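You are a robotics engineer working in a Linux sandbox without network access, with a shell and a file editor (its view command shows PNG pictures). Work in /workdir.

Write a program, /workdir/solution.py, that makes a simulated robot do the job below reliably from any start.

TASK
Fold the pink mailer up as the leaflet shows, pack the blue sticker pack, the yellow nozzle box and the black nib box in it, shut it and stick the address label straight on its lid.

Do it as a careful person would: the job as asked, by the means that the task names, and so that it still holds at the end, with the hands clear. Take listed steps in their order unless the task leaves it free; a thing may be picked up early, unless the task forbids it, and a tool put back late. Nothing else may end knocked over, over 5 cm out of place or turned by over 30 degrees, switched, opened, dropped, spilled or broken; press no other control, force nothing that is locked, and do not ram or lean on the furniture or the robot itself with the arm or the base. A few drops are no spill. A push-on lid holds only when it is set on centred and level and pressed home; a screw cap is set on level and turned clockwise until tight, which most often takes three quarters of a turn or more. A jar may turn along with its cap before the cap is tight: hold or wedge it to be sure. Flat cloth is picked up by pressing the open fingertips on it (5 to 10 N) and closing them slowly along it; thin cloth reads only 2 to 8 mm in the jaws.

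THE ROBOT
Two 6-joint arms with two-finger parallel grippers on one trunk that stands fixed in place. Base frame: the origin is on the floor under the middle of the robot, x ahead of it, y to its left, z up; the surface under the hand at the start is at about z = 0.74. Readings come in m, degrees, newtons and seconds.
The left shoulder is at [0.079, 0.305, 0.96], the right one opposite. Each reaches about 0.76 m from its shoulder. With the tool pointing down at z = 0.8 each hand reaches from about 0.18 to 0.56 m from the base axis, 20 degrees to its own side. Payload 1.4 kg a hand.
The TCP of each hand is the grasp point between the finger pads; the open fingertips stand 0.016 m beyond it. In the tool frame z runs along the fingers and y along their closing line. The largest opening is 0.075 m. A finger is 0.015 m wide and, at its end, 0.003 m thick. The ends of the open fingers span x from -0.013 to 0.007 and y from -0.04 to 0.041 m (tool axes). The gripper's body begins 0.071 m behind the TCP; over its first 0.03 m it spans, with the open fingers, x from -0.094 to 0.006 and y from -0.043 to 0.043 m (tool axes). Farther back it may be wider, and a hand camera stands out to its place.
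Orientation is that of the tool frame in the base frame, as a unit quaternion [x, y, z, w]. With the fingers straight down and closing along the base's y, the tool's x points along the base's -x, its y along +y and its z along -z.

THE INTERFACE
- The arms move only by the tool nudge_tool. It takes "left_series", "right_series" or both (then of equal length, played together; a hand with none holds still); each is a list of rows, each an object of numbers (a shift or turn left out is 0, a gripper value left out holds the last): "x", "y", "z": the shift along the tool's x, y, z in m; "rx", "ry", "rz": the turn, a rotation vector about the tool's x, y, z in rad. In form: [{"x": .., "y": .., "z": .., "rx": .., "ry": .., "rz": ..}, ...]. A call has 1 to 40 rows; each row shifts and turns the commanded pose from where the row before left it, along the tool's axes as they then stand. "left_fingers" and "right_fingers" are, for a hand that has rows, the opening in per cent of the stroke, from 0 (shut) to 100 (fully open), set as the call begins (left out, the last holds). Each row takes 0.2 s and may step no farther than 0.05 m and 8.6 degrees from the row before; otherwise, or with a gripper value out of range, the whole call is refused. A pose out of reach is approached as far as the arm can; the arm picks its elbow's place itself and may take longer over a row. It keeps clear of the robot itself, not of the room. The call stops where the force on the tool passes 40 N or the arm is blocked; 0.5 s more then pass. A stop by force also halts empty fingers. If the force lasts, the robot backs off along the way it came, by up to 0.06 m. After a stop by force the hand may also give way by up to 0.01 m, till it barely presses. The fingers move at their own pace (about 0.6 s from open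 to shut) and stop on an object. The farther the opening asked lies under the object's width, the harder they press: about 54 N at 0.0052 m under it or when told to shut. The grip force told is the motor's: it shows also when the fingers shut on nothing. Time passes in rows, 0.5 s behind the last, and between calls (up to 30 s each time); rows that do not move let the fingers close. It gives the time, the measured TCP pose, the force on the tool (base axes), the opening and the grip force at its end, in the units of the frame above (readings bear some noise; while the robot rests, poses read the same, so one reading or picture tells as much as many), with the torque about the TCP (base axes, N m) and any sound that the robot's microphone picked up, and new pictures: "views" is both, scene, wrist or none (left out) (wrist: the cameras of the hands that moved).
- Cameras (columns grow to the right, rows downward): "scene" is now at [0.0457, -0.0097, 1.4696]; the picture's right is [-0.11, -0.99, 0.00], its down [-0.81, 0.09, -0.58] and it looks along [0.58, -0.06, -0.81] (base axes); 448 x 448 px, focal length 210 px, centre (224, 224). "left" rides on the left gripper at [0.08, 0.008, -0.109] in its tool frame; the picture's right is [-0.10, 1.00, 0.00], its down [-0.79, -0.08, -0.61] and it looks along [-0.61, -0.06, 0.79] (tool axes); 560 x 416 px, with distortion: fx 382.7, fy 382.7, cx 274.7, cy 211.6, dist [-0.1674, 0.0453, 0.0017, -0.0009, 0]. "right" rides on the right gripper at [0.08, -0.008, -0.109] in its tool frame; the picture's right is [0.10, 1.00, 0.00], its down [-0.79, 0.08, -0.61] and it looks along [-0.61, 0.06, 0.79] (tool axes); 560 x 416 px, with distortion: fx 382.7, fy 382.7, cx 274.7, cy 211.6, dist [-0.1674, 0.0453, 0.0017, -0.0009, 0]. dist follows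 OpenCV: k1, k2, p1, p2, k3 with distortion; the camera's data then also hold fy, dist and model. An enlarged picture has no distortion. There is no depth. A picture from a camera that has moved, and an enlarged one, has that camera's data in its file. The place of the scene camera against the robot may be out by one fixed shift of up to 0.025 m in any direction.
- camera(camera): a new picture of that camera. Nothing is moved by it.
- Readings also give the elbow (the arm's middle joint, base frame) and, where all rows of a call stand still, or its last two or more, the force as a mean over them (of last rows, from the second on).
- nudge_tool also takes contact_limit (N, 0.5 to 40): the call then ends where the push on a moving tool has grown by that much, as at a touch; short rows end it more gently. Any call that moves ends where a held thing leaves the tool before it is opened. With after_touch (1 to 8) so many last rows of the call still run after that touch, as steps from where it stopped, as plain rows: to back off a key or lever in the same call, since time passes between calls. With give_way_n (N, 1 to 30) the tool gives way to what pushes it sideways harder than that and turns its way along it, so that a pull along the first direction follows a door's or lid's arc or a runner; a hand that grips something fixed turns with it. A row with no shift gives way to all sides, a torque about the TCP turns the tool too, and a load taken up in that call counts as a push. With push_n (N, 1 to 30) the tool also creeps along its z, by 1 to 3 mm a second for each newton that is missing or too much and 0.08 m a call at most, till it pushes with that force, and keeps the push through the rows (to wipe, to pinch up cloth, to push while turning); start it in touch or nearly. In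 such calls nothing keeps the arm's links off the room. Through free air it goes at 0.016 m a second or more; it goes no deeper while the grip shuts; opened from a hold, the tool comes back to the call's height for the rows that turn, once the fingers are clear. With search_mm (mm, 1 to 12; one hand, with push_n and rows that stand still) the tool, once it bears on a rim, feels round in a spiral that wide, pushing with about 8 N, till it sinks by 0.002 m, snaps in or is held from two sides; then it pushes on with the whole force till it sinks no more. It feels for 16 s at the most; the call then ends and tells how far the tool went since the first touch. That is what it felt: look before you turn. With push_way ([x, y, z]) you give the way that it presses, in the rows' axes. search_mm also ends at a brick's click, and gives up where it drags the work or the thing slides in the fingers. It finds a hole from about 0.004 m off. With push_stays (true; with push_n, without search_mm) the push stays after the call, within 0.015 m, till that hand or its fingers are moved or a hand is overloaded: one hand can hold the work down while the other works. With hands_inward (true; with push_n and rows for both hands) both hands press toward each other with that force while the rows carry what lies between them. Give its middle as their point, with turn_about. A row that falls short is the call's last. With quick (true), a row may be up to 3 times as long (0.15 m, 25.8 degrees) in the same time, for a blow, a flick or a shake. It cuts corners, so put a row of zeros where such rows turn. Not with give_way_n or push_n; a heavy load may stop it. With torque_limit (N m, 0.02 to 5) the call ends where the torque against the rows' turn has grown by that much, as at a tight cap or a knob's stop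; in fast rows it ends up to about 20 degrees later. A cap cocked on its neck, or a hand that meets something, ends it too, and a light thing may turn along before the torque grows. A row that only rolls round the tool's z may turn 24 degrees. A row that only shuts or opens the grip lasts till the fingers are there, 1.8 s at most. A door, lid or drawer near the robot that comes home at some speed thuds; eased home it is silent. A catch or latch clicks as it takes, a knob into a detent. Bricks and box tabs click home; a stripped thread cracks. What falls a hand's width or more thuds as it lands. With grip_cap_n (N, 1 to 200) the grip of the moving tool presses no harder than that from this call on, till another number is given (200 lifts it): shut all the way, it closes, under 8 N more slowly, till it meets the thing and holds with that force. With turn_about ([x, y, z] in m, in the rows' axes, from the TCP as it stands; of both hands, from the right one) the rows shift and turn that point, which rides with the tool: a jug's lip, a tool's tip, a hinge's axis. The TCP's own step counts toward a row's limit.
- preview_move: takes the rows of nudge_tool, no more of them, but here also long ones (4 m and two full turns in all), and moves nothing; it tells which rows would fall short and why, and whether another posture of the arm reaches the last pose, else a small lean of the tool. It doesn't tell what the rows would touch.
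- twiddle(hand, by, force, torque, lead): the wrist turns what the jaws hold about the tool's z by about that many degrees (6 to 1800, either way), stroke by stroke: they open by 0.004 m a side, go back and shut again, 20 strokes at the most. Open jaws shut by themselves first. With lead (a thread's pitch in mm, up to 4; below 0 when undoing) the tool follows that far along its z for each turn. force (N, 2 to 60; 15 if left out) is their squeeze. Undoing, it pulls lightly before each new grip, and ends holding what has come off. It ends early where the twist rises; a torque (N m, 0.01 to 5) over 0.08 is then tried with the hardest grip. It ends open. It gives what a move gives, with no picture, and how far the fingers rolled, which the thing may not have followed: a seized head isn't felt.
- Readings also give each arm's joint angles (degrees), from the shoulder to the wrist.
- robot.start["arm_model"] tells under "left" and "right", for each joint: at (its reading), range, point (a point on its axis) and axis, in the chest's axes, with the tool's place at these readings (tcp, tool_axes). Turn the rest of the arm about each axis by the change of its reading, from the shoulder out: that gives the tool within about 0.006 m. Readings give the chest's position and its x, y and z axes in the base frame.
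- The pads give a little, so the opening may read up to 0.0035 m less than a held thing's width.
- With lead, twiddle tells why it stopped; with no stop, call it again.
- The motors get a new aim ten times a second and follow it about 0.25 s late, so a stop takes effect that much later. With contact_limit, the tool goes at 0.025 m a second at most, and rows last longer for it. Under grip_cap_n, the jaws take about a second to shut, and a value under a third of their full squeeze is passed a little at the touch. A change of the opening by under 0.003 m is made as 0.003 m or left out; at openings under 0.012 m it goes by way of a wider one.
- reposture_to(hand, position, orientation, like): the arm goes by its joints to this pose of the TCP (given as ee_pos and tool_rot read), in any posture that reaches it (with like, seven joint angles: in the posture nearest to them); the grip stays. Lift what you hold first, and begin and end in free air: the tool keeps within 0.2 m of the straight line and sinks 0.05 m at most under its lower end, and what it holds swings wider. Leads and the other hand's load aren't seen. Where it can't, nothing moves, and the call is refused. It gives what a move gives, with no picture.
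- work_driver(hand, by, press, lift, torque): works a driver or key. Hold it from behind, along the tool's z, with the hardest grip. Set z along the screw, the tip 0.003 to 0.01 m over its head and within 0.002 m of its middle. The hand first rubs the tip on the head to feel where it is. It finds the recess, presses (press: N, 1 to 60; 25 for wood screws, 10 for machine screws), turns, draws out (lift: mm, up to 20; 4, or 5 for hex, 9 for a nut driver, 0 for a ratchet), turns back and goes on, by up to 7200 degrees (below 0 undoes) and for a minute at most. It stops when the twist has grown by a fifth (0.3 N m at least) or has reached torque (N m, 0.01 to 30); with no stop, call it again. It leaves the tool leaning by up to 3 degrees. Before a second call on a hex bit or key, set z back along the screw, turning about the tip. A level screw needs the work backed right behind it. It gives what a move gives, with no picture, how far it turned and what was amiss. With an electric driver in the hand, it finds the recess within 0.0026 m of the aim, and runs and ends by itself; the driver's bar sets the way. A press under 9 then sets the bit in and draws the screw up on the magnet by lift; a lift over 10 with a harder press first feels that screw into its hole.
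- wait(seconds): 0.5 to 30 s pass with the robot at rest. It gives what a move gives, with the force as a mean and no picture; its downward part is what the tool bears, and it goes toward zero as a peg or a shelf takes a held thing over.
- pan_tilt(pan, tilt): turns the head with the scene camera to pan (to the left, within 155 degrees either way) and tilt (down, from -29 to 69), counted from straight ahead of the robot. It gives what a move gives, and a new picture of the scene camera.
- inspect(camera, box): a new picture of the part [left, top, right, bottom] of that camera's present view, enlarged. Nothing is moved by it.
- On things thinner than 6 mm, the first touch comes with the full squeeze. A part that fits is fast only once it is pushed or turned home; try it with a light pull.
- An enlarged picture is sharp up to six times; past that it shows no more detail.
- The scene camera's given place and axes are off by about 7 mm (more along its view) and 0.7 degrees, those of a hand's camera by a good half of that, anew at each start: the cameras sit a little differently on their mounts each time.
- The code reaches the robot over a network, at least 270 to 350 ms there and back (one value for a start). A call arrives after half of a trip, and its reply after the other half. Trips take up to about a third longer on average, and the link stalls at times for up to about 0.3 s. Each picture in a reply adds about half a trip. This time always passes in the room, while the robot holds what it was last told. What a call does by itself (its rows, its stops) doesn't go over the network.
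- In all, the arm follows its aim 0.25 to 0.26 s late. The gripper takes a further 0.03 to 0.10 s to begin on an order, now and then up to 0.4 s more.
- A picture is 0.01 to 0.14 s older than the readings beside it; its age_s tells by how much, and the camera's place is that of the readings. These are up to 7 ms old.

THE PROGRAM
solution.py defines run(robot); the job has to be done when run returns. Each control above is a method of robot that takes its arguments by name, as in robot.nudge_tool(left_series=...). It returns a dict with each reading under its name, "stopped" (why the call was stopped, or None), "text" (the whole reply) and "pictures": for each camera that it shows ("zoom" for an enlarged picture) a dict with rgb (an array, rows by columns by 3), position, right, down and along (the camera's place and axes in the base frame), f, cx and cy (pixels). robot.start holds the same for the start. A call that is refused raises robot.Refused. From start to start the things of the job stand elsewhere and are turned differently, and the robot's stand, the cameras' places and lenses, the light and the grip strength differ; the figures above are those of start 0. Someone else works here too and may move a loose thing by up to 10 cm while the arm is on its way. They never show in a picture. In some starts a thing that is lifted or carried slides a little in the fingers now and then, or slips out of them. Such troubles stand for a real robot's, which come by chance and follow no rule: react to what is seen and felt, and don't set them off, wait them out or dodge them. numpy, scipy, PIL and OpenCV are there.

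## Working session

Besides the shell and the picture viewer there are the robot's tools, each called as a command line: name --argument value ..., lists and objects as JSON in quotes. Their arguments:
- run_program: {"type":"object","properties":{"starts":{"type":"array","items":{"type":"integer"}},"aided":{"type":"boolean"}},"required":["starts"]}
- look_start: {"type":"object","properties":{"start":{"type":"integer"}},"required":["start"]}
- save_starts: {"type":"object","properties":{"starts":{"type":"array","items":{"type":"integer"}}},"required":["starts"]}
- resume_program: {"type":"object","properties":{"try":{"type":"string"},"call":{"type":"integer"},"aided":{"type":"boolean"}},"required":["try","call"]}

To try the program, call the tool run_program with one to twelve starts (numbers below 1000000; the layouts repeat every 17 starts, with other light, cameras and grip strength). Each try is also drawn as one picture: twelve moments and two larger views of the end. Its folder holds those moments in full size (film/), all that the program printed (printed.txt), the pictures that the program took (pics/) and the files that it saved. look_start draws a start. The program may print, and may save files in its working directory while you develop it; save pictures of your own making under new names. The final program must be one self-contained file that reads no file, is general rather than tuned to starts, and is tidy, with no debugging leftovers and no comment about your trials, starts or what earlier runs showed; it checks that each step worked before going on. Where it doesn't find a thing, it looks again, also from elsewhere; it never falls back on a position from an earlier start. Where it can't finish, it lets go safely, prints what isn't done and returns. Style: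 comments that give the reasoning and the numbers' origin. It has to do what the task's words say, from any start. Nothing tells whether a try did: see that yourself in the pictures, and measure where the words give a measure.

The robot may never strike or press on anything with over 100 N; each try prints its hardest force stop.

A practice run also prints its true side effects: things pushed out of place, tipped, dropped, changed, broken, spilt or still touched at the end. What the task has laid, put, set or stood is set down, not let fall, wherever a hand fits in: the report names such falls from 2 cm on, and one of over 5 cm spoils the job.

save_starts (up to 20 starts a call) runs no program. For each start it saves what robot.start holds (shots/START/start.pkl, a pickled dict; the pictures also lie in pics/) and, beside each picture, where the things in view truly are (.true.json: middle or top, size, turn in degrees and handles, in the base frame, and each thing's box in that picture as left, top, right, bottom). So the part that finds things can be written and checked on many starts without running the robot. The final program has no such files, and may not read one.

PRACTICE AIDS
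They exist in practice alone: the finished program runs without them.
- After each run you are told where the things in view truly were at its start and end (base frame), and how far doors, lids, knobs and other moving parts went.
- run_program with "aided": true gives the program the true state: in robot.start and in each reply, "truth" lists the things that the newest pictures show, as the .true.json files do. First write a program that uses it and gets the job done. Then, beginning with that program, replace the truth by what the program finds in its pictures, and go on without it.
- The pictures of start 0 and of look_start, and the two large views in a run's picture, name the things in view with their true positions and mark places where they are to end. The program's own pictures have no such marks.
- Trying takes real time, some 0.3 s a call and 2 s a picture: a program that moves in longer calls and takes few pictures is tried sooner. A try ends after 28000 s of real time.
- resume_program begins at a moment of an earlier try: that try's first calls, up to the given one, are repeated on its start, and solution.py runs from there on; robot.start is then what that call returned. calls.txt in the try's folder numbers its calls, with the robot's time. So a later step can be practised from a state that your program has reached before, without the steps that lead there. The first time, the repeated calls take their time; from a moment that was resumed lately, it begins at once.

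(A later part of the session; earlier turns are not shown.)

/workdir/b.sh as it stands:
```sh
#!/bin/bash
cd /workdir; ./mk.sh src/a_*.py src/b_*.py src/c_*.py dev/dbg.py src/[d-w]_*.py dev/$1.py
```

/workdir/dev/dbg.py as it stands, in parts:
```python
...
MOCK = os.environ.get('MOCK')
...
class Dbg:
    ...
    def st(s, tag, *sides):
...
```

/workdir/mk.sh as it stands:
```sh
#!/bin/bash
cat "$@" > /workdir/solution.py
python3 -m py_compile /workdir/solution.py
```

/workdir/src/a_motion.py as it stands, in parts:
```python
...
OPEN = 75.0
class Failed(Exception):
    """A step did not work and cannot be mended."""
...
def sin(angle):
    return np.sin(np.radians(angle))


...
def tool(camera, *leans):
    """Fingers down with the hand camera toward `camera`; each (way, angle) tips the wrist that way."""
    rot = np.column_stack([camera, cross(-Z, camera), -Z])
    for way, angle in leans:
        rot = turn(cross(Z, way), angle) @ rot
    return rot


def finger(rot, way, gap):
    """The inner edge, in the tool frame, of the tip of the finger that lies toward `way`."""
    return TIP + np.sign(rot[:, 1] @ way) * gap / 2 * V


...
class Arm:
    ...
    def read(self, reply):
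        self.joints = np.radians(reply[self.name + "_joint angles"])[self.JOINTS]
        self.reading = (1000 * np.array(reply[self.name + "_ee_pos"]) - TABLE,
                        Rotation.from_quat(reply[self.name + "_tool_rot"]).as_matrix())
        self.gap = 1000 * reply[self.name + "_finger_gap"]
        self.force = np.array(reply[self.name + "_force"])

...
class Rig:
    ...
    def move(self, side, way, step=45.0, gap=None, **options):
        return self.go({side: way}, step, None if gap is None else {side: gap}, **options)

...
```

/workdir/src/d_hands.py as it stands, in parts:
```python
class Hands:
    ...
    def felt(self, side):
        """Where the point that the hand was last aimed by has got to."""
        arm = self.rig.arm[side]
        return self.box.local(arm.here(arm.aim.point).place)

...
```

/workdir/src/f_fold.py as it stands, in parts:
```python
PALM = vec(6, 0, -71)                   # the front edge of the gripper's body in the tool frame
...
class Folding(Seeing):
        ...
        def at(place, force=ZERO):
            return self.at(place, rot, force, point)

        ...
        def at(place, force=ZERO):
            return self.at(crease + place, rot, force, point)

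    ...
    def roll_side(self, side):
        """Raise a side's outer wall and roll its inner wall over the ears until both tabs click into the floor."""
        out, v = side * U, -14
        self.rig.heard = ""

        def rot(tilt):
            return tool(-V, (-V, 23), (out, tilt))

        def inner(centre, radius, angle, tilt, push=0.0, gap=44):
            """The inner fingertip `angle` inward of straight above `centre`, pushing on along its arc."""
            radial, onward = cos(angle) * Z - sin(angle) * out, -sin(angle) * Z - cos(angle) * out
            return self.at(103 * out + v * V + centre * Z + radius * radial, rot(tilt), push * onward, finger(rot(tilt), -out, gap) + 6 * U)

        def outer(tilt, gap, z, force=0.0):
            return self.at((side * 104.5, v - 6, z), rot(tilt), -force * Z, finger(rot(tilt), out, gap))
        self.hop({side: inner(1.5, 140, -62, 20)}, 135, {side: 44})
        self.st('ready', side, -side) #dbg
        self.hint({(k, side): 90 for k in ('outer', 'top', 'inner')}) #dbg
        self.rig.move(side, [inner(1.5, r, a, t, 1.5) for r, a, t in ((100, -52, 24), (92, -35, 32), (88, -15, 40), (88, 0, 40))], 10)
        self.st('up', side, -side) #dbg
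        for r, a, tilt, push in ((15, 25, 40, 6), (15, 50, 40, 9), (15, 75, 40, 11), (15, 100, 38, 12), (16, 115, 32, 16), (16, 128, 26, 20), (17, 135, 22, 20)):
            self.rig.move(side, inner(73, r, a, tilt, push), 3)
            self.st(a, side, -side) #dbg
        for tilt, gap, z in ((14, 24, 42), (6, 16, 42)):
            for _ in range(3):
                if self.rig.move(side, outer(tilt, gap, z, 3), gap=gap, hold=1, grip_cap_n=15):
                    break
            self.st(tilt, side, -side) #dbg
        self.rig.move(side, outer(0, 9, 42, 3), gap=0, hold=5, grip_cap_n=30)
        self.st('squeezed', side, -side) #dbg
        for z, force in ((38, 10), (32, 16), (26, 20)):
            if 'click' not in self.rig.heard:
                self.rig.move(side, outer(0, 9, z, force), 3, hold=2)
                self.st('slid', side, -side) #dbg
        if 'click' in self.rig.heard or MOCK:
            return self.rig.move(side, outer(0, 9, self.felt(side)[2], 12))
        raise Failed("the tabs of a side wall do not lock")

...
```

```bash
cd /workdir; cat $(ls -d runs/*start9|tail -1)/log.txt | cut -c1-200
```

```text
resumed after back 0.4000000000000341
[128] reaim r(100,28,42.0)F(0,-3,14)g2 bW=87
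[129] ready l(-226,-17,68.8)F(0,-4,2)g44 r(100,28,42.0)F(0,-3,14)g2 
[130] up l(-102,-16,91.6)F(-1,3,-1)g44 r(100,28,42.0)F(-0,-3,13)g2 Lo=84
[131] 25 l(-92,-17,90.5)F(-3,0,4)g44 r(100,28,42.0)F(-0,-2,12)g2 Lo=90 Lt=15 Rbe=91
[132] 50 l(-88,-17,84.8)F(-3,-3,5)g44 r(100,28,42.0)F(-0,-2,12)g2 Li=28 Lt=26
[133] 75 l(-86,-17,79.4)F(-1,-3,11)g45 r(101,28,42.1)F(-0,-2,13)g2 Li=36 Lt=39
[134] 100 l(-89,-18,71.2)F(-1,-3,12)g45 r(100,29,42.1)F(0,-2,13)g2 Lfe=94 Lo=87 Lt=68
[135] 115 l(-88,-18,68.3)F(-1,-4,19)g45 r(100,29,42.1)F(1,-1,11)g2 Lfe=101 Lo=90
[136] 128 l(-91,-21,64.0)F(3,-3,21)g45 r(100,29,42.0)F(-0,-2,13)g2 Lbe=92 Li=41
[137] 135 l(-93,-22,62.1)F(2,-4,22)g45 r(100,29,42.0)F(-0,-1,12)g2 Lfe=98 Li=48 Lt=67
[138] 14 l(-102,-19,42.2)F(-3,-3,2)g27 r(100,28,42.0)F(-1,-2,13)g2 Lbe=90 Lfe=89 Li=72 Lo=89 Lt=78 Ro=33
[139] 6 l(-102,-21,42.1)F(-2,-2,2)g15 r(100,28,42.0)F(0,-1,13)g2 Li=89 Lt=80
[140] squeezed l(-98,-21,43.4)F(-3,-2,4)g14 r(100,28,42.0)F(-1,-2,13)g2 Li=92 Lt=78
[141] slid l(-99,-22,41.6)F(-3,-3,19)g14 r(100,28,41.9)F(0,-1,11)g2 Lfe=91 Li=94 Lo=90 Lt=76
[142] slid l(-102,-25,35.2)F(-3,-4,28)g14 r(100,29,41.9)F(-1,-1,11)g2 
  !! 143 stopped in row 3 (left hand): the force on the tool passed its limit at 42 N 
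[143] slid l(-94,-20,41.8)F(-2,1,6)g12 r(100,32,44.8)F(3,-2,2)g2 Li=104 Lt=71
FAILED the tabs of a side wall do not lock
```

```bash
cd /workdir; python3 - <<'E'
p='src/f_fold.py'; s=open(p).read()
a=s.index("        for r, a, tilt, push in ((15, 25"); b=s.index("        raise Failed(\"the tabs of a side")
s=s[:a]+'''        for r, a, tilt, push in ((15, 25, 40, 6), (15, 50, 40, 9), (15, 75, 40, 11), (15, 100, 38, 12), (16, 120, 32, 13)):
            self.rig.move(side, inner(73, r, a, tilt, push), 3)
            self.st(a, side, -side) #dbg

        def astride(tilt, gap, z, force):
            """The outer finger lies against the outer wall: with its tip, or leaning inward with its face."""
            return self.at((side * (104.5 + max(0.0, -sin(tilt)) * (73 - z)), v - 6, z), rot(tilt), -force * Z, finger(rot(tilt), out, gap))
        for tilt, gap, z in ((16, 30, 38), (-8, 30, 20)):
            for _ in range(3):
                if self.rig.move(side, astride(tilt, gap, z, 2), 8, gap=gap, hold=1, grip_cap_n=20):
                    break
            self.st(tilt, side, -side) #dbg
        for _ in range(2):
            self.rig.move(side, astride(-8, 16, 20, 2), gap=0, hold=6)
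            self.st('squeezed', side, -side) #dbg
        for tilt, z, force in ((-8, 19, 9), (-8, 18, 15), (-8, 16, 20), (-14, 16, 12)):
            if 'click' not in self.rig.heard:
                self.rig.move(side, astride(tilt, 16, z, force), 3, hold=2)
                self.st('slid', side, -side) #dbg
        if 'click' in self.rig.heard or MOCK:
            return self.rig.move(side, astride(0, 9, self.felt(side)[2], 12), gap=0, hold=3)
'''+s[b:]
open(p,'w').write(s)
E
./b.sh x1
```

```text
(no output)
```

resume_program --try "036_start9" --call 127 --aided true

```text
start 9: the program ran to its end; ended at 331 s after 17 calls; force stops 0; side effects: mo box right back ear is still touched; mo box left side is still touched; mo box left inner is still touched; picture: runs/046_start9/film.png
truly, at the start (base frame, m): pink mailer middle [0.432, -0.023, 0.741], turned -64.0 degrees; blue sticker pack middle [0.521, -0.464, 0.756], turned -101.0 degrees; pink mailer inside top [0.435, -0.022, 0.743], turned -64.0 degrees; yellow nozzle box middle [0.605, -0.48, 0.756], turned -101.0 degrees; black nib box middle [0.438, -0.447, 0.756], turned -101.0 degrees; address label middle [0.372, 0.33, 0.815], turned -106.0 degrees; label feeder middle [0.409, 0.319, 0.777], turned -106.0 degrees; pink mailer left inner wall middle [0.339, 0.172, 0.741], turned to 0.0 degrees (shut 90.0, open 0.0); pink mailer left wall top middle [0.355, 0.137, 0.741], turned to 0.0 degrees (shut 90.0, open 0.0); order goods board middle [0.521, -0.464, 0.744], turned -101.0 degrees; pink mailer left outer wall middle [0.372, 0.102, 0.741], turned to 0.0 degrees (shut 90.0, open 0.0); pink mailer left back ear middle [0.465, 0.135, 0.741], turned to 0.0 degrees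 (shut 90.0, open 0.0); pink mailer left front ear middle [0.288, 0.05, 0.741], turned to -0.0 degrees (shut 90.0, open 0.0); pink mailer left lid wing middle [0.559, 0.169, 0.741], turned to 0.0 degrees (shut 90.0, open 0.0)
truly, at the end (base frame, m): pink mailer middle [0.388, -0.073, 0.741], turned -89.0 degrees; pink mailer inside top [0.392, -0.073, 0.743], turned -89.0 degrees; yellow nozzle box middle [0.605, -0.48, 0.756], turned -101.0 degrees; black nib box middle [0.438, -0.447, 0.756], turned -101.0 degrees; pink mailer left front ear middle [0.347, 0.026, 0.779], turned to 90.0 degrees (shut 90.0, open 0.0); pink mailer left outer wall middle [0.387, 0.03, 0.777], turned to 90.4 degrees (shut 90.0, open 0.0); pink mailer right back ear middle [0.426, -0.172, 0.777], turned to 91.1 degrees (shut 90.0, open 0.0); pink mailer left inner wall middle [0.387, 0.024, 0.78], turned to 111.3 degrees (shut 90.0, open 0.0); pink mailer left wall top middle [0.387, 0.026, 0.814], turned to 68.7 degrees (shut 90.0, open 0.0); pink mailer right outer wall middle [0.389, -0.206, 0.761], turned to 33.4 degrees (shut 90.0, open 0.0); pink mailer right front ear middle [0.349, -0.172, 0.779], turned to 93.7 degrees (shut 90.0, open 0.0); pink mailer left back ear middle [0.423, 0.027, 0.777], turned to 90.0 degrees (shut 90.0, open 0.0); pink mailer right wall top middle [0.389, -0.238, 0.783], turned to 7.0 degrees (shut 90.0, open 0.0); pink mailer right inner wall middle [0.39, -0.253, 0.818], turned to 29.0 degrees (shut 90.0, open 0.0); pink mailer right lid wing middle [0.46, -0.191, 0.875], turned to 0.1 degrees (shut 90.0, open 0.0); pink mailer front wall middle [0.32, -0.074, 0.776], turned to 83.2 degrees (shut 90.0, open 0.0)
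truly, parts that move: pink mailer left inner wall turns from 90 (shut) to 0 (open) degrees: 0 at the start, 0 to 113 on the way, 111.3 at the end; pink mailer left wall top turns from 90 (shut) to 0 (open) degrees: 0 at the start, 0 to 72.6 on the way, 68.7 at the end; pink mailer left outer wall turns from 90 (shut) to 0 (open) degrees: 0 at the start, 0 to 90.4 on the way, 90.4 at the end; pink mailer left back ear turns from 90 (shut) to 0 (open) degrees: 0 at the start, 0 to 93.1 on the way, 90 at the end; pink mailer left front ear turns from 90 (shut) to 0 (open) degrees: -0 at the start, -0 to 101.9 on the way, 90 at the end; pink mailer left lid wing turns from 90 (shut) to 0 (open) degrees: 0 at the start, 0 to 0 on the way, 0 at the end; pink mailer right back ear turns from 90 (shut) to 0 (open) degrees: 89.5 at the start, 89.5 to 91.4 on the way, 91.1 at the end; pink mailer right outer wall turns from 90 (shut) to 0 (open) degrees: 33.4 at the start, 33.4 to 33.4 on the way, 33.4 at the end
```

```bash
cd /workdir; cat $(ls -d runs/*start9|tail -1)/log.txt | cut -c1-200
```

```text
resumed after back 0.4000000000000341
[128] reaim r(100,28,42.0)F(0,-3,14)g2 bW=87
[129] ready l(-227,-17,69.7)F(0,-0,4)g44 r(100,28,42.0)F(-0,-3,13)g2 
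[130] up l(-102,-15,91.9)F(-2,-1,-1)g44 r(100,28,42.0)F(0,-2,12)g2 Lo=84
[131] 25 l(-93,-16,90.5)F(-3,-1,2)g44 r(100,28,42.0)F(-0,-2,12)g2 Lo=89 Lt=16 Rbe=91
[132] 50 l(-88,-17,85.3)F(-4,-0,6)g44 r(100,28,42.0)F(-0,-2,12)g2 Li=28 Lo=90 Lt=25
[133] 75 l(-86,-17,79.4)F(-0,-2,12)g45 r(100,28,42.1)F(-1,-2,13)g2 Li=36 Lt=39
[134] 100 l(-90,-17,70.9)F(-1,-3,13)g45 r(100,29,42.1)F(0,-1,12)g2 Lfe=94 Lo=87 Lt=68
[135] 120 l(-87,-17,69.2)F(0,-0,15)g45 r(100,29,42.0)F(1,-2,12)g2 Lbe=92 Lfe=102 Lo=90
[136] 16 l(-101,-13,42.0)F(-2,-1,3)g29 r(100,29,42.1)F(-0,-2,14)g2 Lfe=90 Li=73 Lo=89 Lt=73
[137] -8 l(-107,-19,21.3)F(-2,-2,3)g29 r(100,28,42.1)F(0,-2,13)g2 Lbe=91 Li=97 Lt=70
[138] squeezed l(-105,-19,19.3)F(1,3,1)g11 r(100,28,41.9)F(1,-2,14)g2 Li=113 Lo=90 Lt=67
[139] squeezed l(-104,-19,20.1)F(-1,2,4)g10 r(100,28,42.0)F(1,-2,13)g2 
[140] slid l(-104,-21,18.1)F(-3,2,5)g10 r(100,28,41.9)F(0,-1,12)g2 
[141] slid l(-104,-21,15.8)F(-3,1,11)g10 r(100,28,41.9)F(0,-1,12)g2 
[142] slid l(-104,-22,14.5)F(-7,-2,19)g10 r(100,28,41.9)F(-0,-0,12)g2 
[143] slid l(-106,-21,15.7)F(-3,1,15)g16 r(100,29,41.9)F(-0,-2,13)g2 Li=111 Lt=69
FAILED the tabs of a side wall do not lock
```

```bash
cd /workdir; python3 - <<'E'
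p='src/f_fold.py'; s=open(p).read()
s=s.replace("out, v = side * U, -14","out, v = side * U, 16").replace("return tool(-V, (-V, 23), (out, tilt))","return tool(-V, (-V, 44), (out, tilt))")
s=s.replace("self.at(103 * out + v * V + centre","self.at(103 * out + (v - 4) * V + centre")
a=s.index("        def astride("); b=s.index("        raise Failed(\"the tabs of a side")
s=s[:a]+'''        def astride(tilt, gap, z, force):
            """The outer finger lies against the outer wall: with its tip, or leaning inward with its face."""
            return self.at((side * (104.5 + max(0.0, -sin(tilt)) * (73 - z)), v, z), rot(tilt), -force * Z, finger(rot(tilt), out, gap))

        def on_ridge(z, force):
            return self.at((side * 99.5, v - 65, z), rot(0), -force * Z, PALM)
        for tilt, gap, z in ((16, 30, 38), (0, 26, 23)):
            for _ in range(3):
                if self.rig.move(side, astride(tilt, gap, z, 0), 8, gap=gap, hold=1, grip_cap_n=20):
                    break
            self.st(tilt, side, -side) #dbg
        self.rig.move(side, astride(-4, 14, 23, 0), gap=0, hold=6, grip_cap_n=10)
        self.st('squeezed', side, -side) #dbg
        for z, force in ((79, 4), (77, 10), (76, 15), (75, 20), (74, 23)):
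            if 'click' not in self.rig.heard:
                self.rig.move(side, on_ridge(z, force), 3, hold=2)
                self.st('slid', side, -side) #dbg
        for gap in (12, 15, 0):
            if 'click' not in self.rig.heard:
                self.rig.move(side, on_ridge(74, 22), 3, hold=4, gap=gap)
                self.st(gap, side, -side) #dbg
        if 'click' in self.rig.heard or MOCK:
            return self.rig.move(side, on_ridge(75, 12), gap=0, hold=3)
'''+s[b:]
open(p,'w').write(s)
E
./b.sh x1
```

```text
(no output)
```

resume_program --try "036_start9" --call 127 --aided true

```text
start 9: the program crashed; ended at 402 s after 52 calls; force stops 0; side effects: none; picture: runs/047_start9/film.png
truly, at the start (base frame, m): pink mailer middle [0.432, -0.023, 0.741], turned -64.0 degrees; blue sticker pack middle [0.521, -0.464, 0.756], turned -101.0 degrees; pink mailer inside top [0.435, -0.022, 0.743], turned -64.0 degrees; yellow nozzle box middle [0.605, -0.48, 0.756], turned -101.0 degrees; black nib box middle [0.438, -0.447, 0.756], turned -101.0 degrees; address label middle [0.372, 0.33, 0.815], turned -106.0 degrees; label feeder middle [0.409, 0.319, 0.777], turned -106.0 degrees; pink mailer left inner wall middle [0.339, 0.172, 0.741], turned to 0.0 degrees (shut 90.0, open 0.0); pink mailer left wall top middle [0.355, 0.137, 0.741], turned to 0.0 degrees (shut 90.0, open 0.0); order goods board middle [0.521, -0.464, 0.744], turned -101.0 degrees; pink mailer left outer wall middle [0.372, 0.102, 0.741], turned to 0.0 degrees (shut 90.0, open 0.0); pink mailer left back ear middle [0.465, 0.135, 0.741], turned to 0.0 degrees (shut 90.0, open 0.0); pink mailer left front ear middle [0.288, 0.05, 0.741], turned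 to -0.0 degrees (shut 90.0, open 0.0); pink mailer left lid wing middle [0.559, 0.169, 0.741], turned to 0.0 degrees (shut 90.0, open 0.0)
truly, at the end (base frame, m): pink mailer middle [0.426, -0.013, 0.741], turned -88.0 degrees; blue sticker pack middle [0.425, 0.034, 0.751], turned -178.0 degrees; pink mailer inside top [0.43, -0.013, 0.743], turned -88.0 degrees; address label middle [0.372, 0.33, 0.815], turned -106.0 degrees; pink mailer left wall top middle [0.422, 0.087, 0.813], turned to 84.4 degrees (shut 90.0, open 0.0); pink mailer lid middle [0.492, -0.011, 0.875], turned to -0.2 degrees (shut 90.0, open 0.0); pink mailer left inner wall middle [0.423, 0.083, 0.778], turned to 95.0 degrees (shut 90.0, open 0.0); pink mailer left front ear middle [0.387, 0.086, 0.776], turned to 89.6 degrees (shut 90.0, open 0.0); pink mailer left outer wall middle [0.422, 0.09, 0.777], turned to 89.6 degrees (shut 90.0, open 0.0); pink mailer front wall middle [0.361, -0.015, 0.777], turned to 89.2 degrees (shut 90.0, open 0.0); pink mailer left lid wing middle [0.488, 0.108, 0.875], turned to 0.0 degrees (shut 90.0, open 0.0); pink mailer left back ear middle [0.458, 0.088, 0.776], turned to 89.6 degrees (shut 90.0, open 0.0); pink mailer back wall middle [0.49, -0.011, 0.777], turned to 89.2 degrees (shut 90.0, open 0.0); pink mailer tuck flap middle [0.493, -0.011, 0.969], turned to 0.0 degrees (shut 90.0, open 0.0); pink mailer right wall top middle [0.429, -0.113, 0.813], turned to 83.4 degrees (shut 90.0, open 0.0); pink mailer right inner wall middle [0.429, -0.11, 0.778], turned to 96.0 degrees (shut 90.0, open 0.0)
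truly, parts that move: pink mailer left inner wall turns from 90 (shut) to 0 (open) degrees: 0 at the start, 0 to 112.7 on the way, 95 at the end; pink mailer left wall top turns from 90 (shut) to 0 (open) degrees: 0 at the start, 0 to 84.9 on the way, 84.4 at the end; pink mailer left outer wall turns from 90 (shut) to 0 (open) degrees: 0 at the start, 0 to 90.4 on the way, 89.6 at the end; pink mailer left back ear turns from 90 (shut) to 0 (open) degrees: 0 at the start, 0 to 91.8 on the way, 89.6 at the end; pink mailer left front ear turns from 90 (shut) to 0 (open) degrees: -0 at the start, -0 to 95.5 on the way, 89.6 at the end; pink mailer left lid wing turns from 90 (shut) to 0 (open) degrees: 0 at the start, 0 to 0 on the way, 0 at the end; pink mailer right back ear turns from 90 (shut) to 0 (open) degrees: 89.5 at the start, 89.1 to 91.5 on the way, 89.6 at the end; pink mailer right outer wall turns from 90 (shut) to 0 (open) degrees: 33.4 at the start, 33.4 to 90.4 on the way, 89.6 at the end
Traceback (most recent call last):
  File "solution.py", line 1437, in run
    f(); j.relocate()
    ~^^
  File "solution.py", line 1416, in goods
    for n in GOODS: s.pack(n)
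                    ~~~~~~^^^
  File "solution.py", line 1196, in pack
    thing, base = self.find_thing(name)
                  ~~~~~~~~~~~~~~~^^^^^^
  File "solution.py", line 1395, in find_thing
    s.spy.camera(camera='scene'); t=thing(s.spy.last,name) or thing(s.spy.start,name); c=GAUGE[0].world(vec(*t['centre'])*1000-TABLE)
                                                                                                             ~^^^^^^^^^^
TypeError: 'NoneType' object is not subscriptable
```

```bash
cd /workdir; cat $(ls -d runs/*start9|tail -1)/log.txt | cut -c1-200
```

```text
resumed after back 0.4000000000000341
[128] reaim r(100,28,42.0)F(0,-3,14)g2 bW=87
[129] ready l(-227,10,69.9)F(1,1,2)g44 r(100,28,42.0)F(-0,-3,13)g2 
[130] up l(-101,12,93.3)F(-3,-1,2)g44 r(100,28,42.0)F(-0,-2,13)g2 Li=21 Lo=84 Lt=15
[131] 25 l(-92,8,90.7)F(-3,-1,2)g44 r(100,28,42.0)F(-0,-2,12)g2 Lo=90
[132] 50 l(-88,7,85.2)F(-4,0,7)g44 r(100,28,42.0)F(-0,-2,12)g2 Li=30 Lt=27
[133] 75 l(-87,8,77.3)F(-1,-2,9)g45 r(101,28,42.1)F(-0,-2,13)g2 Lbe=92 Li=35 Lt=50
[134] 100 l(-90,8,70.3)F(1,-0,10)g45 r(100,28,42.1)F(0,-2,13)g2 Lfe=95 Lt=71
[135] 120 l(-88,10,67.1)F(-1,-5,15)g45 r(100,29,42.0)F(0,-1,12)g2 Li=46
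[136] 16 l(-102,20,43.4)F(-2,-3,4)g29 r(100,29,42.1)F(-0,-2,14)g2 Lfe=92 Li=77 Lt=70
[137] 0 l(-102,21,29.7)F(-3,-2,4)g25 r(100,29,42.1)F(0,-2,14)g2 Lfe=90 Li=96 Lt=67
[138] squeezed l(-104,20,27.6)F(-5,-3,4)g9 r(100,29,42.1)F(-0,-1,12)g2 Lbe=90 Li=112 Rbe=91
[139] slid l(-97,-45,82.9)F(5,3,11)g9 r(100,29,42.1)F(0,-1,12)g2 
[140] slid l(-98,-46,81.6)F(-1,-2,18)g9 r(100,29,42.0)F(-1,-2,13)g2 
[141] slid l(-98,-46,80.5)F(1,-1,24)g9 r(100,29,42.0)F(1,-2,12)g2 Li=110 Lt=70
[142] slid l(-98,-47,78.5)F(-1,-5,28)g9 r(100,29,41.9)F(0,-0,11)g2 Li=105 Lt=75
  !! 143 heard: click, click
[143] slid l(-99,-47,76.4)F(-1,-4,27)g9 r(100,29,41.9)F(1,-2,11)g2 Li=100 Lt=81
[146] let go l(-97,-45,79.6)F(-1,-5,22)g9 r(101,32,43.4)F(1,-1,2)g40 Li=98 Lt=82
[147] ready r(227,11,67.3)F(-1,-1,2)g44 l(-98,-45,79.6)F(-1,-5,21)g9 fW=88
[148] up r(103,12,90.3)F(2,-0,-3)g44 l(-97,-45,79.6)F(-0,-5,22)g9 Ri=34 Ro=86 Rt=9
[149] 25 r(94,9,88.4)F(3,-0,4)g44 l(-97,-45,79.7)F(-2,-4,22)g9 Ri=37 Ro=90 Rt=11
[150] 50 r(88,8,82.5)F(2,1,7)g44 l(-98,-45,79.7)F(-1,-4,22)g9 Ri=56 Rt=19
[151] 75 r(88,8,75.2)F(0,2,8)g44 l(-98,-45,79.7)F(-1,-4,23)g9 Ri=74 Rt=26
[152] 100 r(93,7,65.2)F(-1,1,7)g45 l(-98,-45,79.7)F(-2,-4,21)g9 Rfe=92 Ri=105 Ro=84 Rt=24
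[153] 120 r(94,8,62.2)F(-2,-2,8)g45 l(-97,-45,79.7)F(0,-1,21)g9 Rbe=89 Rfe=89 Ri=114 Ro=86 Rt=22
[154] 16 r(107,16,37.8)F(2,-2,2)g29 l(-97,-45,79.6)F(-1,-2,21)g9 Ri=130 Ro=89 Rt=19
[155] 0 r(106,21,27.7)F(3,-5,13)g26 l(-97,-45,79.5)F(-1,-3,20)g9 Li=96 Lt=84 Ri=132 Rt=29
[156] squeezed r(105,22,27.6)F(1,-4,7)g18 l(-98,-45,79.5)F(-1,-2,21)g9 Ri=127 Rt=43
[157] slid r(99,-45,82.8)F(0,-4,12)g13 l(-97,-45,79.5)F(-1,-3,21)g9 Ri=124 Rt=50
[158] slid r(100,-45,81.4)F(0,-8,20)g9 l(-97,-45,79.5)F(-1,-1,19)g9 Ri=121 Rt=58
[159] slid r(101,-46,78.2)F(2,-9,28)g9 l(-97,-45,79.8)F(0,-2,19)g9 Ri=118 Rt=62
[160] slid r(102,-47,77.2)F(-4,-6,29)g9 l(-97,-45,79.8)F(0,-2,20)g9 
[161] slid r(102,-48,75.9)F(-3,-7,32)g9 l(-97,-45,79.8)F(-1,-1,20)g9 Ri=116 Rt=64
  !! 162 heard: click, click
[162] 12 r(100,-46,77.3)F(-1,-4,25)g12 l(-97,-45,79.8)F(-0,-2,19)g9 Ri=98 Rt=82
[166] rolled l(-96,24,123.0)F(-1,-0,-2)g36 r(104,23,122.9)F(1,-0,-4)g36 Li=95 Ri=96 |9,2 y2 t0
== roll: call 167 t=373
[173] held r(468,76,12.9)F(-0,-1,1)g52 
[174] over r(-53,-14,111.3)F(1,-2,-0)g52 bW=89
[175] down r(-49,-13,12.9)F(-0,-2,6)g52 fW=89
    blue sticker pack [-48.    1.7  11. ] -90.0 0
```

```bash
cd /workdir
grep -n "" runs/047_start9/calls.txt | sed -n '1,3p;160,172p' | cut -c1-150; ls state | grep '^9_'; cat src/e_seeing.py; cat dev/things.py
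```

```text
1:1 1.9 s nudge_tool
2:2 2.2 s camera
3:3 5.6 s nudge_tool
160:160 361.2 s nudge_tool
161:161 362.7 s nudge_tool
162:162 364.5 s nudge_tool
163:163 366.3 s nudge_tool
164:164 369.2 s nudge_tool
165:165 371.0 s nudge_tool
166:166 372.6 s nudge_tool
167:167 372.9 s inspect
168:168 376.4 s nudge_tool
169:169 376.8 s inspect
170:170 377.3 s camera
171:171 382.3 s nudge_tool
172:172 384.5 s nudge_tool
9_112.1.pkl
9_130.3.pkl
9_166.9.pkl
9_19.1.pkl
9_199.1.pkl
9_273.0.pkl
9_301.9.pkl
9_355.1.pkl
9_372.6.pkl
9_40.6.pkl
9_412.3.pkl
9_91.5.pkl


class Seeing(Hands):
    """Finding the mailer, and keeping track of it."""

    def hand_views(self):
        return [HandView(self.rig.reply["pictures"][arm.name], arm)
                for arm in self.rig.arm.values() if arm.name in self.rig.reply["pictures"]]

    def scene_view(self, points=None):
        """The head camera's picture, enlarged around `points`, and corrected once the camera is calibrated."""
        if points is None:
            view = View(self.rig.robot.camera(camera="scene")["pictures"]["scene"])
        else:
            pixels = self.scene.project(points)[0]
            middle, half = (pixels.min(0) + pixels.max(0)) / 2, max(38, np.ptp(pixels, axis=0).max() / 2 + 4)
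            size = np.array(self.scene.light.shape[::-1] * 2)
            window = np.r_[middle - half, middle + half].clip(0, size).astype(int).tolist()
            view = View(self.rig.robot.inspect(camera="scene", box=window)["pictures"]["zoom"])
        view.shift_by(self.scene_error, view.place)
        return view

    def park(self):
        """Both hands up and out to the sides, where they hide nothing from the head camera."""
        self.rig.go({s: self.way_to(s, Pose(vec(250, -s * 440, 240), tool(-U)), 200) for s in NAME},
                    gaps={LEFT: OPEN, RIGHT: OPEN})

    def find_mailer(self):
        self.scene_error = np.zeros(6)
        self.park()
        self.scene = self.scene_view()
        self.box = find_blank(self.scene)
        if self.box is None:
            raise Failed("the flat mailer is not to be seen")

    def calibrate_arms(self):
        """Picture the blank from postures like those of the work to come, and fit the arms' errors."""
        stand = Frame(np.clip(self.box.origin[0], 350, 400), np.clip(self.box.origin[1], -90, 90), 0)
        views = []
        for u, v, z, swing, forward, outward in ((130, 70, 170, 0, 5, 10), (110, 110, 130, 0, 35, 12), (140, -20, 125, 0, 0, 28),
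                                                 (100, 20, 150, 45, 18, 18), (90, -20, 125, 90, 5, 30), (105, -40, 190, 80, 12, 12)):
            poses = {s: stand.pose(vec(s * u, v, z), tool(turn(Z, s * swing) @ -V, (-V, forward), (s * U, outward)))
                     for s in NAME}
            self.rig.go(poses, hold=2, views="wrist")
            if MOCK: self.st('view') #dbg
            if MOCK: continue #dbg
            views += self.hand_views()
        if MOCK: return #dbg
        self.box, errors = calibrate(list(self.rig.arm.values()), views, self.box)
        print('cal', np.array([e for _, e in errors]), *[f'\n  {np.degrees(a.offsets)} {a.shift} {a.mount[:3]}' for a in self.rig.arm.values()]) #dbg
        for arm in self.rig.arm.values():
            arm.aim, arm.seed = arm.here(), arm.joints + arm.offsets
        blank = Mailer(self.box, {})
        start, place, rot = match_outline(blank, [self.scene], 50, 3), self.scene.place, self.scene.rot
        self.scene.shift_by(np.r_[self.box.origin - start.box.origin, ZERO], place)
        fit_mailer(blank, [self.scene], (15, 0.012), reach=(12, 8, 6, 6), backed_too=False)
        self.scene_error = np.r_[self.scene.place - place, unspin(self.scene.rot @ rot.T)]
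import pickle,glob,json,numpy as np
# true start places of the things, from any start of each layout
T={}
for n in range(17):
    d={}
    for f in glob.glob(f'/workdir/shots/{n}/pics/*.true.json'):
        for t in json.load(open(f))['things']: d[t['name']]=t
    T[n]=d
def place(n,name):
    d=T[n]
    if name in d: return np.array(d[name]['centre'])*1000-[0,0,740],d[name]['yaw']
    if name=='address label':
        f=d['label feeder']; a=np.radians(f['yaw']-90); return np.array(f['centre'])*1000-[0,0,740-38]+38*np.array([np.cos(a),np.sin(a),0]),f['yaw']
```

```bash
cd /workdir; cat src/c_eyes.py
```

```text
# Pinkness is about 0.2 on the card, 0 on anything grey and -0.09 on the green table.
PINK, GREEN = 0.08, -0.03


class View:
    """A picture and the camera that took it. `rot` holds the picture's right, down and along."""

    def __init__(self, picture):
        self.lens = [picture["f"], picture.get("fy", picture["f"])], [picture["cx"] - 0.5, picture["cy"] - 0.5]
        self.dist = picture.get("dist", np.zeros(5))
        self.place = 1000 * np.array(picture["position"]) - TABLE
        self.rot = spin(unspin(np.column_stack([picture[key] for key in ("right", "down", "along")])))
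        self.rgb = cv2.GaussianBlur(picture["rgb"].astype(np.float32), (0, 0), 0.8)
        self.light = self.rgb.sum(2) + 30
        # The cameras squeeze highlights, which bleaches sunlit card; the logarithm undoes that.
        red, green, blue = -np.log(1 - self.rgb.transpose(2, 0, 1) / 262)
        self.pink = (red + blue - 2 * green) / (red + green + blue + 0.2)

    def shift_by(self, motion, pivot):
        """Correct the camera's place by a shift and a rotation vector about `pivot`."""
        rot = spin(motion[3:])
        self.place, self.rot = pivot + rot @ (self.place - pivot) + motion[:3], rot @ self.rot

    def project(self, points):
        """Pixels of world points, and whether they lie in the picture."""
        seen = (points - self.place) @ self.rot
        depth = np.maximum(seen[..., 2], 1.0)
        x, y = seen[..., 0] / depth, seen[..., 1] / depth
        k1, k2, p1, p2 = self.dist[:4]
        square = np.minimum(x * x + y * y, 2.0)
        radial = 1 + k1 * square + k2 * square * square
        pixels = np.stack([x * radial + 2 * p1 * x * y + p2 * (square + 2 * x * x),
                           y * radial + 2 * p2 * x * y + p1 * (square + 2 * y * y)], -1) * self.lens[0] + self.lens[1]
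        return pixels, (depth > 20) & (pixels > 4).all(-1) & (pixels < np.array(self.light.shape[::-1]) - 5).all(-1)

    @staticmethod
    def sample(image, pixels):
        return map_coordinates(image, [pixels[..., 1], pixels[..., 0]], order=1, mode="nearest")

    def plan(self, image, height, corner, size, scale):
        """`image` drawn on the level plane at `height`; rows run along x, columns along y, from `corner`."""
        x, y = np.meshgrid(*(c + np.arange(0, s, scale) for c, s in zip(corner, size)), indexing="ij")
        pixels, seen = self.project(np.stack([x, y, np.full(x.shape, height)], -1))
        pixels = np.where(seen[..., None], pixels, -9).astype(np.float32)
        return cv2.remap(image, pixels, None, cv2.INTER_LINEAR)


def edge_table(step=5.0):
    """Points along each panel's outline: panel, place, outward normal and the crease it lies on."""
    table = []
    for key, (_, _, _, outline) in PANELS.items():
        creases = {k: p[1:3] for k, p in PANELS.items() if p[0] and key in (k, p[0])}
        for a, b in zip(outline, np.roll(outline, -1, 0)):
            length = np.linalg.norm(b - a)
            on = [k for k, (point, axis) in creases.items()
                  if max(np.linalg.norm(cross(p - point, axis)) for p in (a, b)) < 2]
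            for t in np.arange(step / 2, length - 2, step):
                point = a + (b - a) * t / length
                if not (key == "front" and abs(point[0]) < 13):     # the thumb notch
                    table.append((key, point, cross((b - a) / length, Z), on[0] if on else None))
    return table


EDGES = edge_table()


def lineage(key):
    """The creases between the floor and a panel."""
    return [key] + lineage(PANELS[key][0]) if PANELS[key][0] else []


class Mailer:
    """The mailer as it stands: its frame and the angles of its creases."""

    def __init__(self, box, angles):
        self.box, self.angles = box, dict(angles)
        self.placed = {key: (box.rot @ rot, box.world(shift)) for key, (rot, shift) in fold(angles).items()}

    def hits(self, eye, points):
        """For the ray from `eye` through each point: how far away it first meets the card, in mm."""
        rays = (points - eye) / np.linalg.norm(points - eye, axis=-1, keepdims=True)
        nearest = np.full(len(points), np.inf)
        for key, (rot, shift) in self.placed.items():
            start, ways, outline = (eye - shift) @ rot, rays @ rot, PANELS[key][3]
            reach = (CARD * (start[2] > 0) - start[2]) / np.where(abs(ways[:, 2]) < 1e-6, 1e-6, ways[:, 2])
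            spots = start + reach[:, None] * ways
            inside = (cross(np.roll(outline, -1, 0) - outline, spots[:, None] - outline)[..., 2] >= 0).all(1)
            nearest = np.where(inside & (reach > 0), np.minimum(nearest, reach), nearest)
        return nearest

    def edges(self, view):
        """The edges that `view` sees: panels, places, pixels, outward normals, whether card lies behind."""
        keys, points, outward = [], [], []
        for key, point, normal, crease in EDGES:
            if crease is None or abs(self.angles.get(crease, 0)) > 30:
                rot, shift = self.placed[key]
                facing = (view.place - shift) @ rot[:, 2] > 0
                keys.append(key)
                points.append(rot @ (point + CARD * facing * Z) + shift)
                outward.append((rot @ normal, rot @ cross(Z, normal)))
        points, outward = np.array(points), np.array(outward)
        pixels, seen = view.project(points)
        across, along = (view.project(points + outward[:, i])[0] - pixels for i in (0, 1))
        normals = along[:, ::-1] * [1, -1] / (np.linalg.norm(along, axis=1, keepdims=True) + 1e-9)
        slant = (across * normals).sum(1)
        normals *= np.sign(slant)[:, None]
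        distance = np.linalg.norm(points - view.place, axis=1)
        # A panel seen nearly edge-on shows its cut edge instead of a face.
        seen &= abs(slant) > 0.2 * view.lens[0][0] / distance
        seen &= self.hits(view.place, points - 2 * outward[:, 0]) > distance - 8
        backed = np.isfinite(self.hits(view.place, points + 6 * outward[:, 0]))
        return [k for k, s in zip(keys, seen) if s], points[seen], pixels[seen], normals[seen], backed[seen]


def edge_offsets(view, pixels, normals, backed, reach):
    """How many pixels outside the expected edge the card ends, and where such an edge was found."""
    steps = np.arange(-reach - 5, reach + 5.1, 0.5)
    line = pixels[:, None] + normals[:, None] * steps[:, None]
    pink, light, red = (view.sample(image, line) for image in (view.pink, view.light, view.rgb[..., 0]))

    def at(profile, shift):
        return profile[:, 10 + 2 * shift:len(steps) - 10 + 2 * shift]
    drop = (at(red, -1) - at(red, 1)) / (at(red, -3) + 20)
    # The hands are grey and dark: their outline in front of the card is no edge of the card.
    open_table = (at(pink, 5) < GREEN) | ((at(pink, 5) < PINK / 2) & (at(light, 5) > 0.6 * at(light, -3)))
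    strength = (at(pink, -3) > PINK) * np.where(backed[:, None], abs(drop) * (at(pink, 3) > PINK), drop * open_table)
    best = (strength * (1 - 0.5 * abs(at(steps[None], 0)) / reach)).argmax(1).clip(1, strength.shape[1] - 2)
    before, peak, after = (strength[np.arange(len(best)), best + i] for i in (-1, 0, 1))
    fine = (0.25 * (after - before) / np.maximum(2 * peak - before - after, 1e-3)).clip(-0.5, 0.5)
    return steps[best + 10] + fine, peak > 0.05


def fit_mailer(mailer, views, slack, box_slack=0.0, creases=None, reach=(8, 5, 3, 2, 2), backed_too=True):
    """Fit the mailer's edges to those in `views`, searching `reach` mm to either side in each round.

    The slacks say how far the cameras (mm, rad), the box (mm) and the `creases` (degrees) may be off.
    Returns the fitted mailer, the last round's information matrix and the share of edges found.
    """
    creases = creases or {}
    names = list(creases)
    prior = np.r_[box_slack, box_slack, box_slack / 150, np.radians(list(creases.values())),
                  np.tile(np.repeat(slack, 3), len(views))] + 1e-6
    total, first = np.zeros(len(prior)), 3 + len(names)
    for radius in reach:
        rows, offsets, owners, expected = [], [], [], []
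        for i, view in enumerate(views):
            keys, points, pixels, normals, backed = mailer.edges(view)
            if not keys:
                continue
            grad = np.column_stack([((view.project(points + e)[0] - pixels) * normals).sum(1) for e in np.eye(3)])
            scale = np.linalg.norm(grad, axis=1)
            offset, found = edge_offsets(view, pixels, normals, backed, max(3.0, round(radius * np.median(scale))))
            found &= backed_too | ~backed
            row = np.zeros((len(keys), len(prior)))
            row[:, :2], row[:, 2] = grad[:, :2], cross(points - mailer.box.origin, grad)[:, 2]
            for j, name in enumerate(names):
                rot, shift = mailer.placed[name]
                moves = [name in lineage(key) for key in keys]
                row[:, 3 + j] = moves * (cross(points - rot @ PANELS[name][1] - shift, grad) @ rot @ PANELS[name][2])
            row[:, first + 6 * i:first + 6 * i + 6] = -np.c_[grad, cross(points - view.place, grad)]
            rows.append((row / scale[:, None])[found])
            offsets.append((offset / scale)[found])
            owners += [key for key, f in zip(keys, found) if f]
            expected += keys
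        if len(owners) < 12:
            return mailer, np.diag(prior ** -2), {}
        rows, offsets, step = np.concatenate(rows), np.concatenate(offsets), np.zeros(len(prior))
        # Cauchy weights, tightened step by step; neighbouring points share their error of about 1 mm.
        for width in np.geomspace(radius, max(0.5, radius / 5), 6):
            weights = 1 / (1 + ((offsets - rows @ step) / width) ** 2) / max(1.0, width) ** 2
            information = rows.T @ (weights[:, None] * rows) + np.diag(prior ** -2)
            step = np.linalg.solve(information, rows.T @ (weights * offsets) - total / prior ** 2)
        total += step
        turned = {name: mailer.angles.get(name, 0) + np.degrees(s) for name, s in zip(names, step[3:])}
        mailer = Mailer(Frame(*(mailer.box.origin[:2] + step[:2]), mailer.box.yaw + np.degrees(step[2])),
                        {**mailer.angles, **turned})
        for view, motion in zip(views, step[first:].reshape(-1, 6)):
            view.shift_by(motion, view.place)
    fitting = [key for key, close in zip(owners, abs(offsets - rows @ step) < 1.5) if close]
    return mailer, information, {key: (fitting.count(key), expected.count(key)) for key in set(expected)}


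def match_outline(mailer, views, shift, swing):
    """Slide (by up to `shift` mm) and turn the mailer till pink lies inside its outline and none outside."""
    spread = max(4.0, shift / 5)
    grid = np.stack(np.meshgrid(*[np.arange(-shift, shift + 1, spread)] * 2, [0.0]), -1).reshape(-1, 1, 3)
    turns = np.arange(-swing, swing + 0.1, min(swing, spread / 2.5))
    scores = np.zeros((len(turns), len(grid)))
    for view in views:
        _, points, _, normals, backed = mailer.edges(view)
        points, normals = points[~backed][::2] - mailer.box.origin, normals[~backed][::2]
        if len(points):
            margin = spread * view.lens[0][0] / np.linalg.norm(mailer.box.origin - view.place)
            colour = cv2.GaussianBlur(1.0 * (view.pink > PINK) - (view.pink < GREEN), (0, 0), margin / 2)
            for i, angle in enumerate(turns):
                pixels, seen = view.project(points @ turn(Z, angle).T + mailer.box.origin + grid)
                inner, outer = (view.sample(colour, pixels + s * margin * normals) for s in (-1, 1))
                scores[i] += ((inner.clip(0) * (-outer).clip(0)) * seen).sum(1)
    i, j = np.unravel_index(scores.argmax(), scores.shape)
    return Mailer(Frame(*(mailer.box.origin + grid[j, 0])[:2], mailer.box.yaw + turns[i]), mailer.angles)


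def find_blank(view):
    """The flat blank anywhere on the table, by laying its shape over a plan of the pink areas."""
    scale, corner = 5, (-150, -800)
    pink = view.plan(1.0 * (view.pink > PINK) - (view.pink < GREEN), CARD, corner, (1300, 1600), scale)
    best = (0.0, None)
    for yaw in range(-180, 180, 4):
        shape = np.zeros((141, 141), np.float32)
        for _, _, _, outline in PANELS.values():
            cv2.fillConvexPoly(shape, np.rint(Frame(0, 0, yaw).world(outline)[:, 1::-1] / scale + 70).astype(int), 1)
        shape = 2 * shape - cv2.dilate(shape, np.ones((9, 9)))
        score, (column, row) = cv2.minMaxLoc(cv2.matchTemplate(pink.astype(np.float32), shape, cv2.TM_CCORR))[1::2]
        if score > best[0]:
            best = score, Frame(corner[0] + scale * (row + 70), corner[1] + scale * (column + 70), yaw)
    # In full view the blank and the table around it score about 6000.
    return best[1] if best[0] > 2000 else None


class HandView(View):
    """A hand camera's picture, placed by the arm's calibration instead of its bare readings."""

    def __init__(self, picture, arm):
        super().__init__(picture)
        self.arm, self.joints, self.reading, self.gap = arm, arm.joints, arm.reading, arm.gap
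        self.on_tool = (self.place - arm.reading[0]) @ arm.reading[1], arm.reading[1].T @ self.rot
        self.seat()

    def seat(self):
        self.tool = place, rot = self.arm.true_pose(self.joints, self.reading)
        self.place = place + rot @ (self.on_tool[0] + self.arm.mount[:3]) + self.arm.longer * Z
        self.rot = rot @ spin(self.arm.mount[3:]) @ self.on_tool[1]

    def tips(self):
        """The pixels at which the front corners of the two fingertips should be."""
        corners = [TIP + vec(6, side * (self.gap / 2 + 1.5), 0) for side in NAME]
        return self.project(corners @ self.tool[1].T + self.tool[0])[0]


def seen_tips(views):
    """The apexes of the dark fingers in a hand's pictures; they stay put while the background changes."""
    light = np.percentile([view.light for view in views], 75, axis=0).astype(np.float32)
    found = []
    for left, top in (views[0].tips() - [26, 24]).astype(int):
        window = cv2.resize(light[top:top + 64, left:left + 52], None, fx=4, fy=4, interpolation=cv2.INTER_CUBIC)
        dark = window < (np.percentile(window, 8) + np.median(window[:40])) / 2
        _, labels, stats, _ = cv2.connectedComponentsWithStats(dark.astype(np.uint8))
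        label = 1 + stats[1:, 4].argmax()
        row = stats[label, 1]
        columns = np.nonzero(labels[min(row + 10, 255)] == label)[0]
        # 2.5 px under its apex a finger is 9 px wide; any other shape is something else.
        good = 28 <= len(columns) <= 44
        found.append((left + columns.mean() / 4 - 0.4, top + row / 4 - 0.5) if good else (np.nan, np.nan))
    return np.array(found)


def calibrate(arms, views, box):
    """Fit the arms' errors and the blank's frame to pictures of the flat blank and of the fingertips.

    Returns the frame and by how many mm each picture disagrees with the fitted model.
    """
    # The spreads of joint offsets, shoulder place and camera mount, and of the blank's first estimate.
    prior = np.r_[np.tile(np.r_[np.radians([1.5] * 3 + [3] * 3), [6.0] * 3, [3.0] * 3, [0.008] * 3], 2), 20, 20, 3]
    tips = {arm: seen_tips([view for view in views if view.arm is arm]) for arm in arms}
    firsts = {view.arm: view for view in views}

    def apply(values):
        for arm, own in zip(arms, values[:30].reshape(2, 15)):
            arm.offsets, arm.shift, arm.mount = own[:6], own[6:9], own[9:]
        for view in views:
            view.seat()
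        return Frame(*(box.origin[:2] + values[-3:-1]), box.yaw + values[-1])

    def errors(values):
        frame = apply(values)
        return [np.r_[frame.world(place) - view.place, unspin(frame.rot @ rot @ view.rot.T)]
                for view, place, rot, _ in measured]

    def residuals(values):
        poses = [whiten @ error for error, (*_, whiten) in zip(errors(values), measured)]
        fingers = [2 * np.nan_to_num(firsts[arm].tips() - tips[arm]).ravel() for arm in arms]
        return np.concatenate([*poses, *fingers, values / prior])

    values = np.zeros(len(prior))
    for first_round in (True, False, False):
        blank, measured = Mailer(apply(values), {}), []
        for view in views:
            start = match_outline(blank, [view], 55, 8) if first_round else blank
            slack, reach = ((15, 0.06), (14, 10, 6, 3, 2, 2)) if first_round else ((5, 0.02), (6, 4, 2, 2))
            _, information, share = fit_mailer(start, [view], slack, reach=reach, backed_too=False)
            if sum(found for found, _ in share.values()) >= 40:
                # Edges are found to 0.3 mm, and the arm's model holds to about 0.7 mm and 0.15 degrees.
                spread = 0.1 * np.linalg.inv(information)[3:, 3:] + np.diag([0.7] * 3 + [0.0025] * 3) ** 2
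                measured.append((view, start.box.local(view.place), start.box.rot.T @ view.rot,
                                 np.linalg.inv(np.linalg.cholesky(spread))))
        values = least_squares(residuals, values, x_scale=prior, loss="soft_l1" if first_round else "cauchy",
                               f_scale=3.0, max_nfev=12).x
    return apply(values), [(view, np.linalg.norm(error[:3])) for error, (view, *_) in zip(errors(values), measured)]


def choose_place(view, box):
    """The table's front edge, and the frame in which the blank and the hands have most room to work."""
    scale, corner = 3, vec(140, -650)
    pink, light = (view.plan(image, 0, corner, (750, 1300), scale) for image in (view.pink, view.light))
    free = cv2.morphologyEx(((pink < GREEN) | (pink > PINK)).astype(np.uint8), cv2.MORPH_OPEN, np.ones((5, 5)))
    edge = corner[0] + scale * np.median(free[:, 80:-80].argmax(0))
    for _, _, _, outline in PANELS.values():
        cv2.fillConvexPoly(free, np.rint((box.world(outline)[:, 1::-1] - corner[::-1]) / scale).astype(int), 1)
    free[:int((edge - corner[0]) / scale) + 2] = 1
    taken = cv2.morphologyEx(1 - free, cv2.MORPH_OPEN, np.ones((7, 7)))
    # The dark feeder stands 75 mm high and is in the hands' way; the board of goods is low.
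    tall = cv2.morphologyEx(taken * (light < 0.6 * np.median(light[pink < GREEN])), cv2.MORPH_OPEN, np.ones((13, 13)))
    rooms = [scale * (cv2.distanceTransform(1 - mask, cv2.DIST_L2, 3) - cv2.distanceTransform(mask, cv2.DIST_L2, 3))
             for mask in (taken, tall)]
    outline = np.array([point for _, point, _, crease in EDGES if crease is None][::4])
    hands = np.array([(s * u, v, 0) for s in NAME for u, v in ((290, -10), (295, 40), (295, 90), (215, 130), (215, 180))])
    tips = vec([-268, 0, 0], [268, 0, 0])
    # The hand that lifts the front wall has to stay 212 mm out, clear of the robot's mounting plate.
    # It needs table to stand on in front of the wall, or else the wall must overhang the table.
    depths = [x for x in range(366, 500, 4) if x - 135 > edge + 18 or edge - 42 < x - 135 < edge - 16]

    def cost(frame):
        total = 0.1 * (frame.origin[0] - 350) + (frame.origin[1] / 50) ** 2 + (frame.yaw / 3) ** 2
        for points, room, wanted in ((outline, rooms[0], 15), (tips, rooms[0], 25), (hands, rooms[1], 30)):
            gaps = map_coordinates(room, ((frame.world(points)[:, :2] - corner) / scale).T, order=1, mode="nearest")
            total += (np.maximum(0, wanted - gaps).max() / 3) ** 2
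        return total
    return edge, min((Frame(x, y, yaw) for x in depths for y in range(-170, 131, 6) for yaw in (-8, -4, 0, 4, 8)), key=cost)
```

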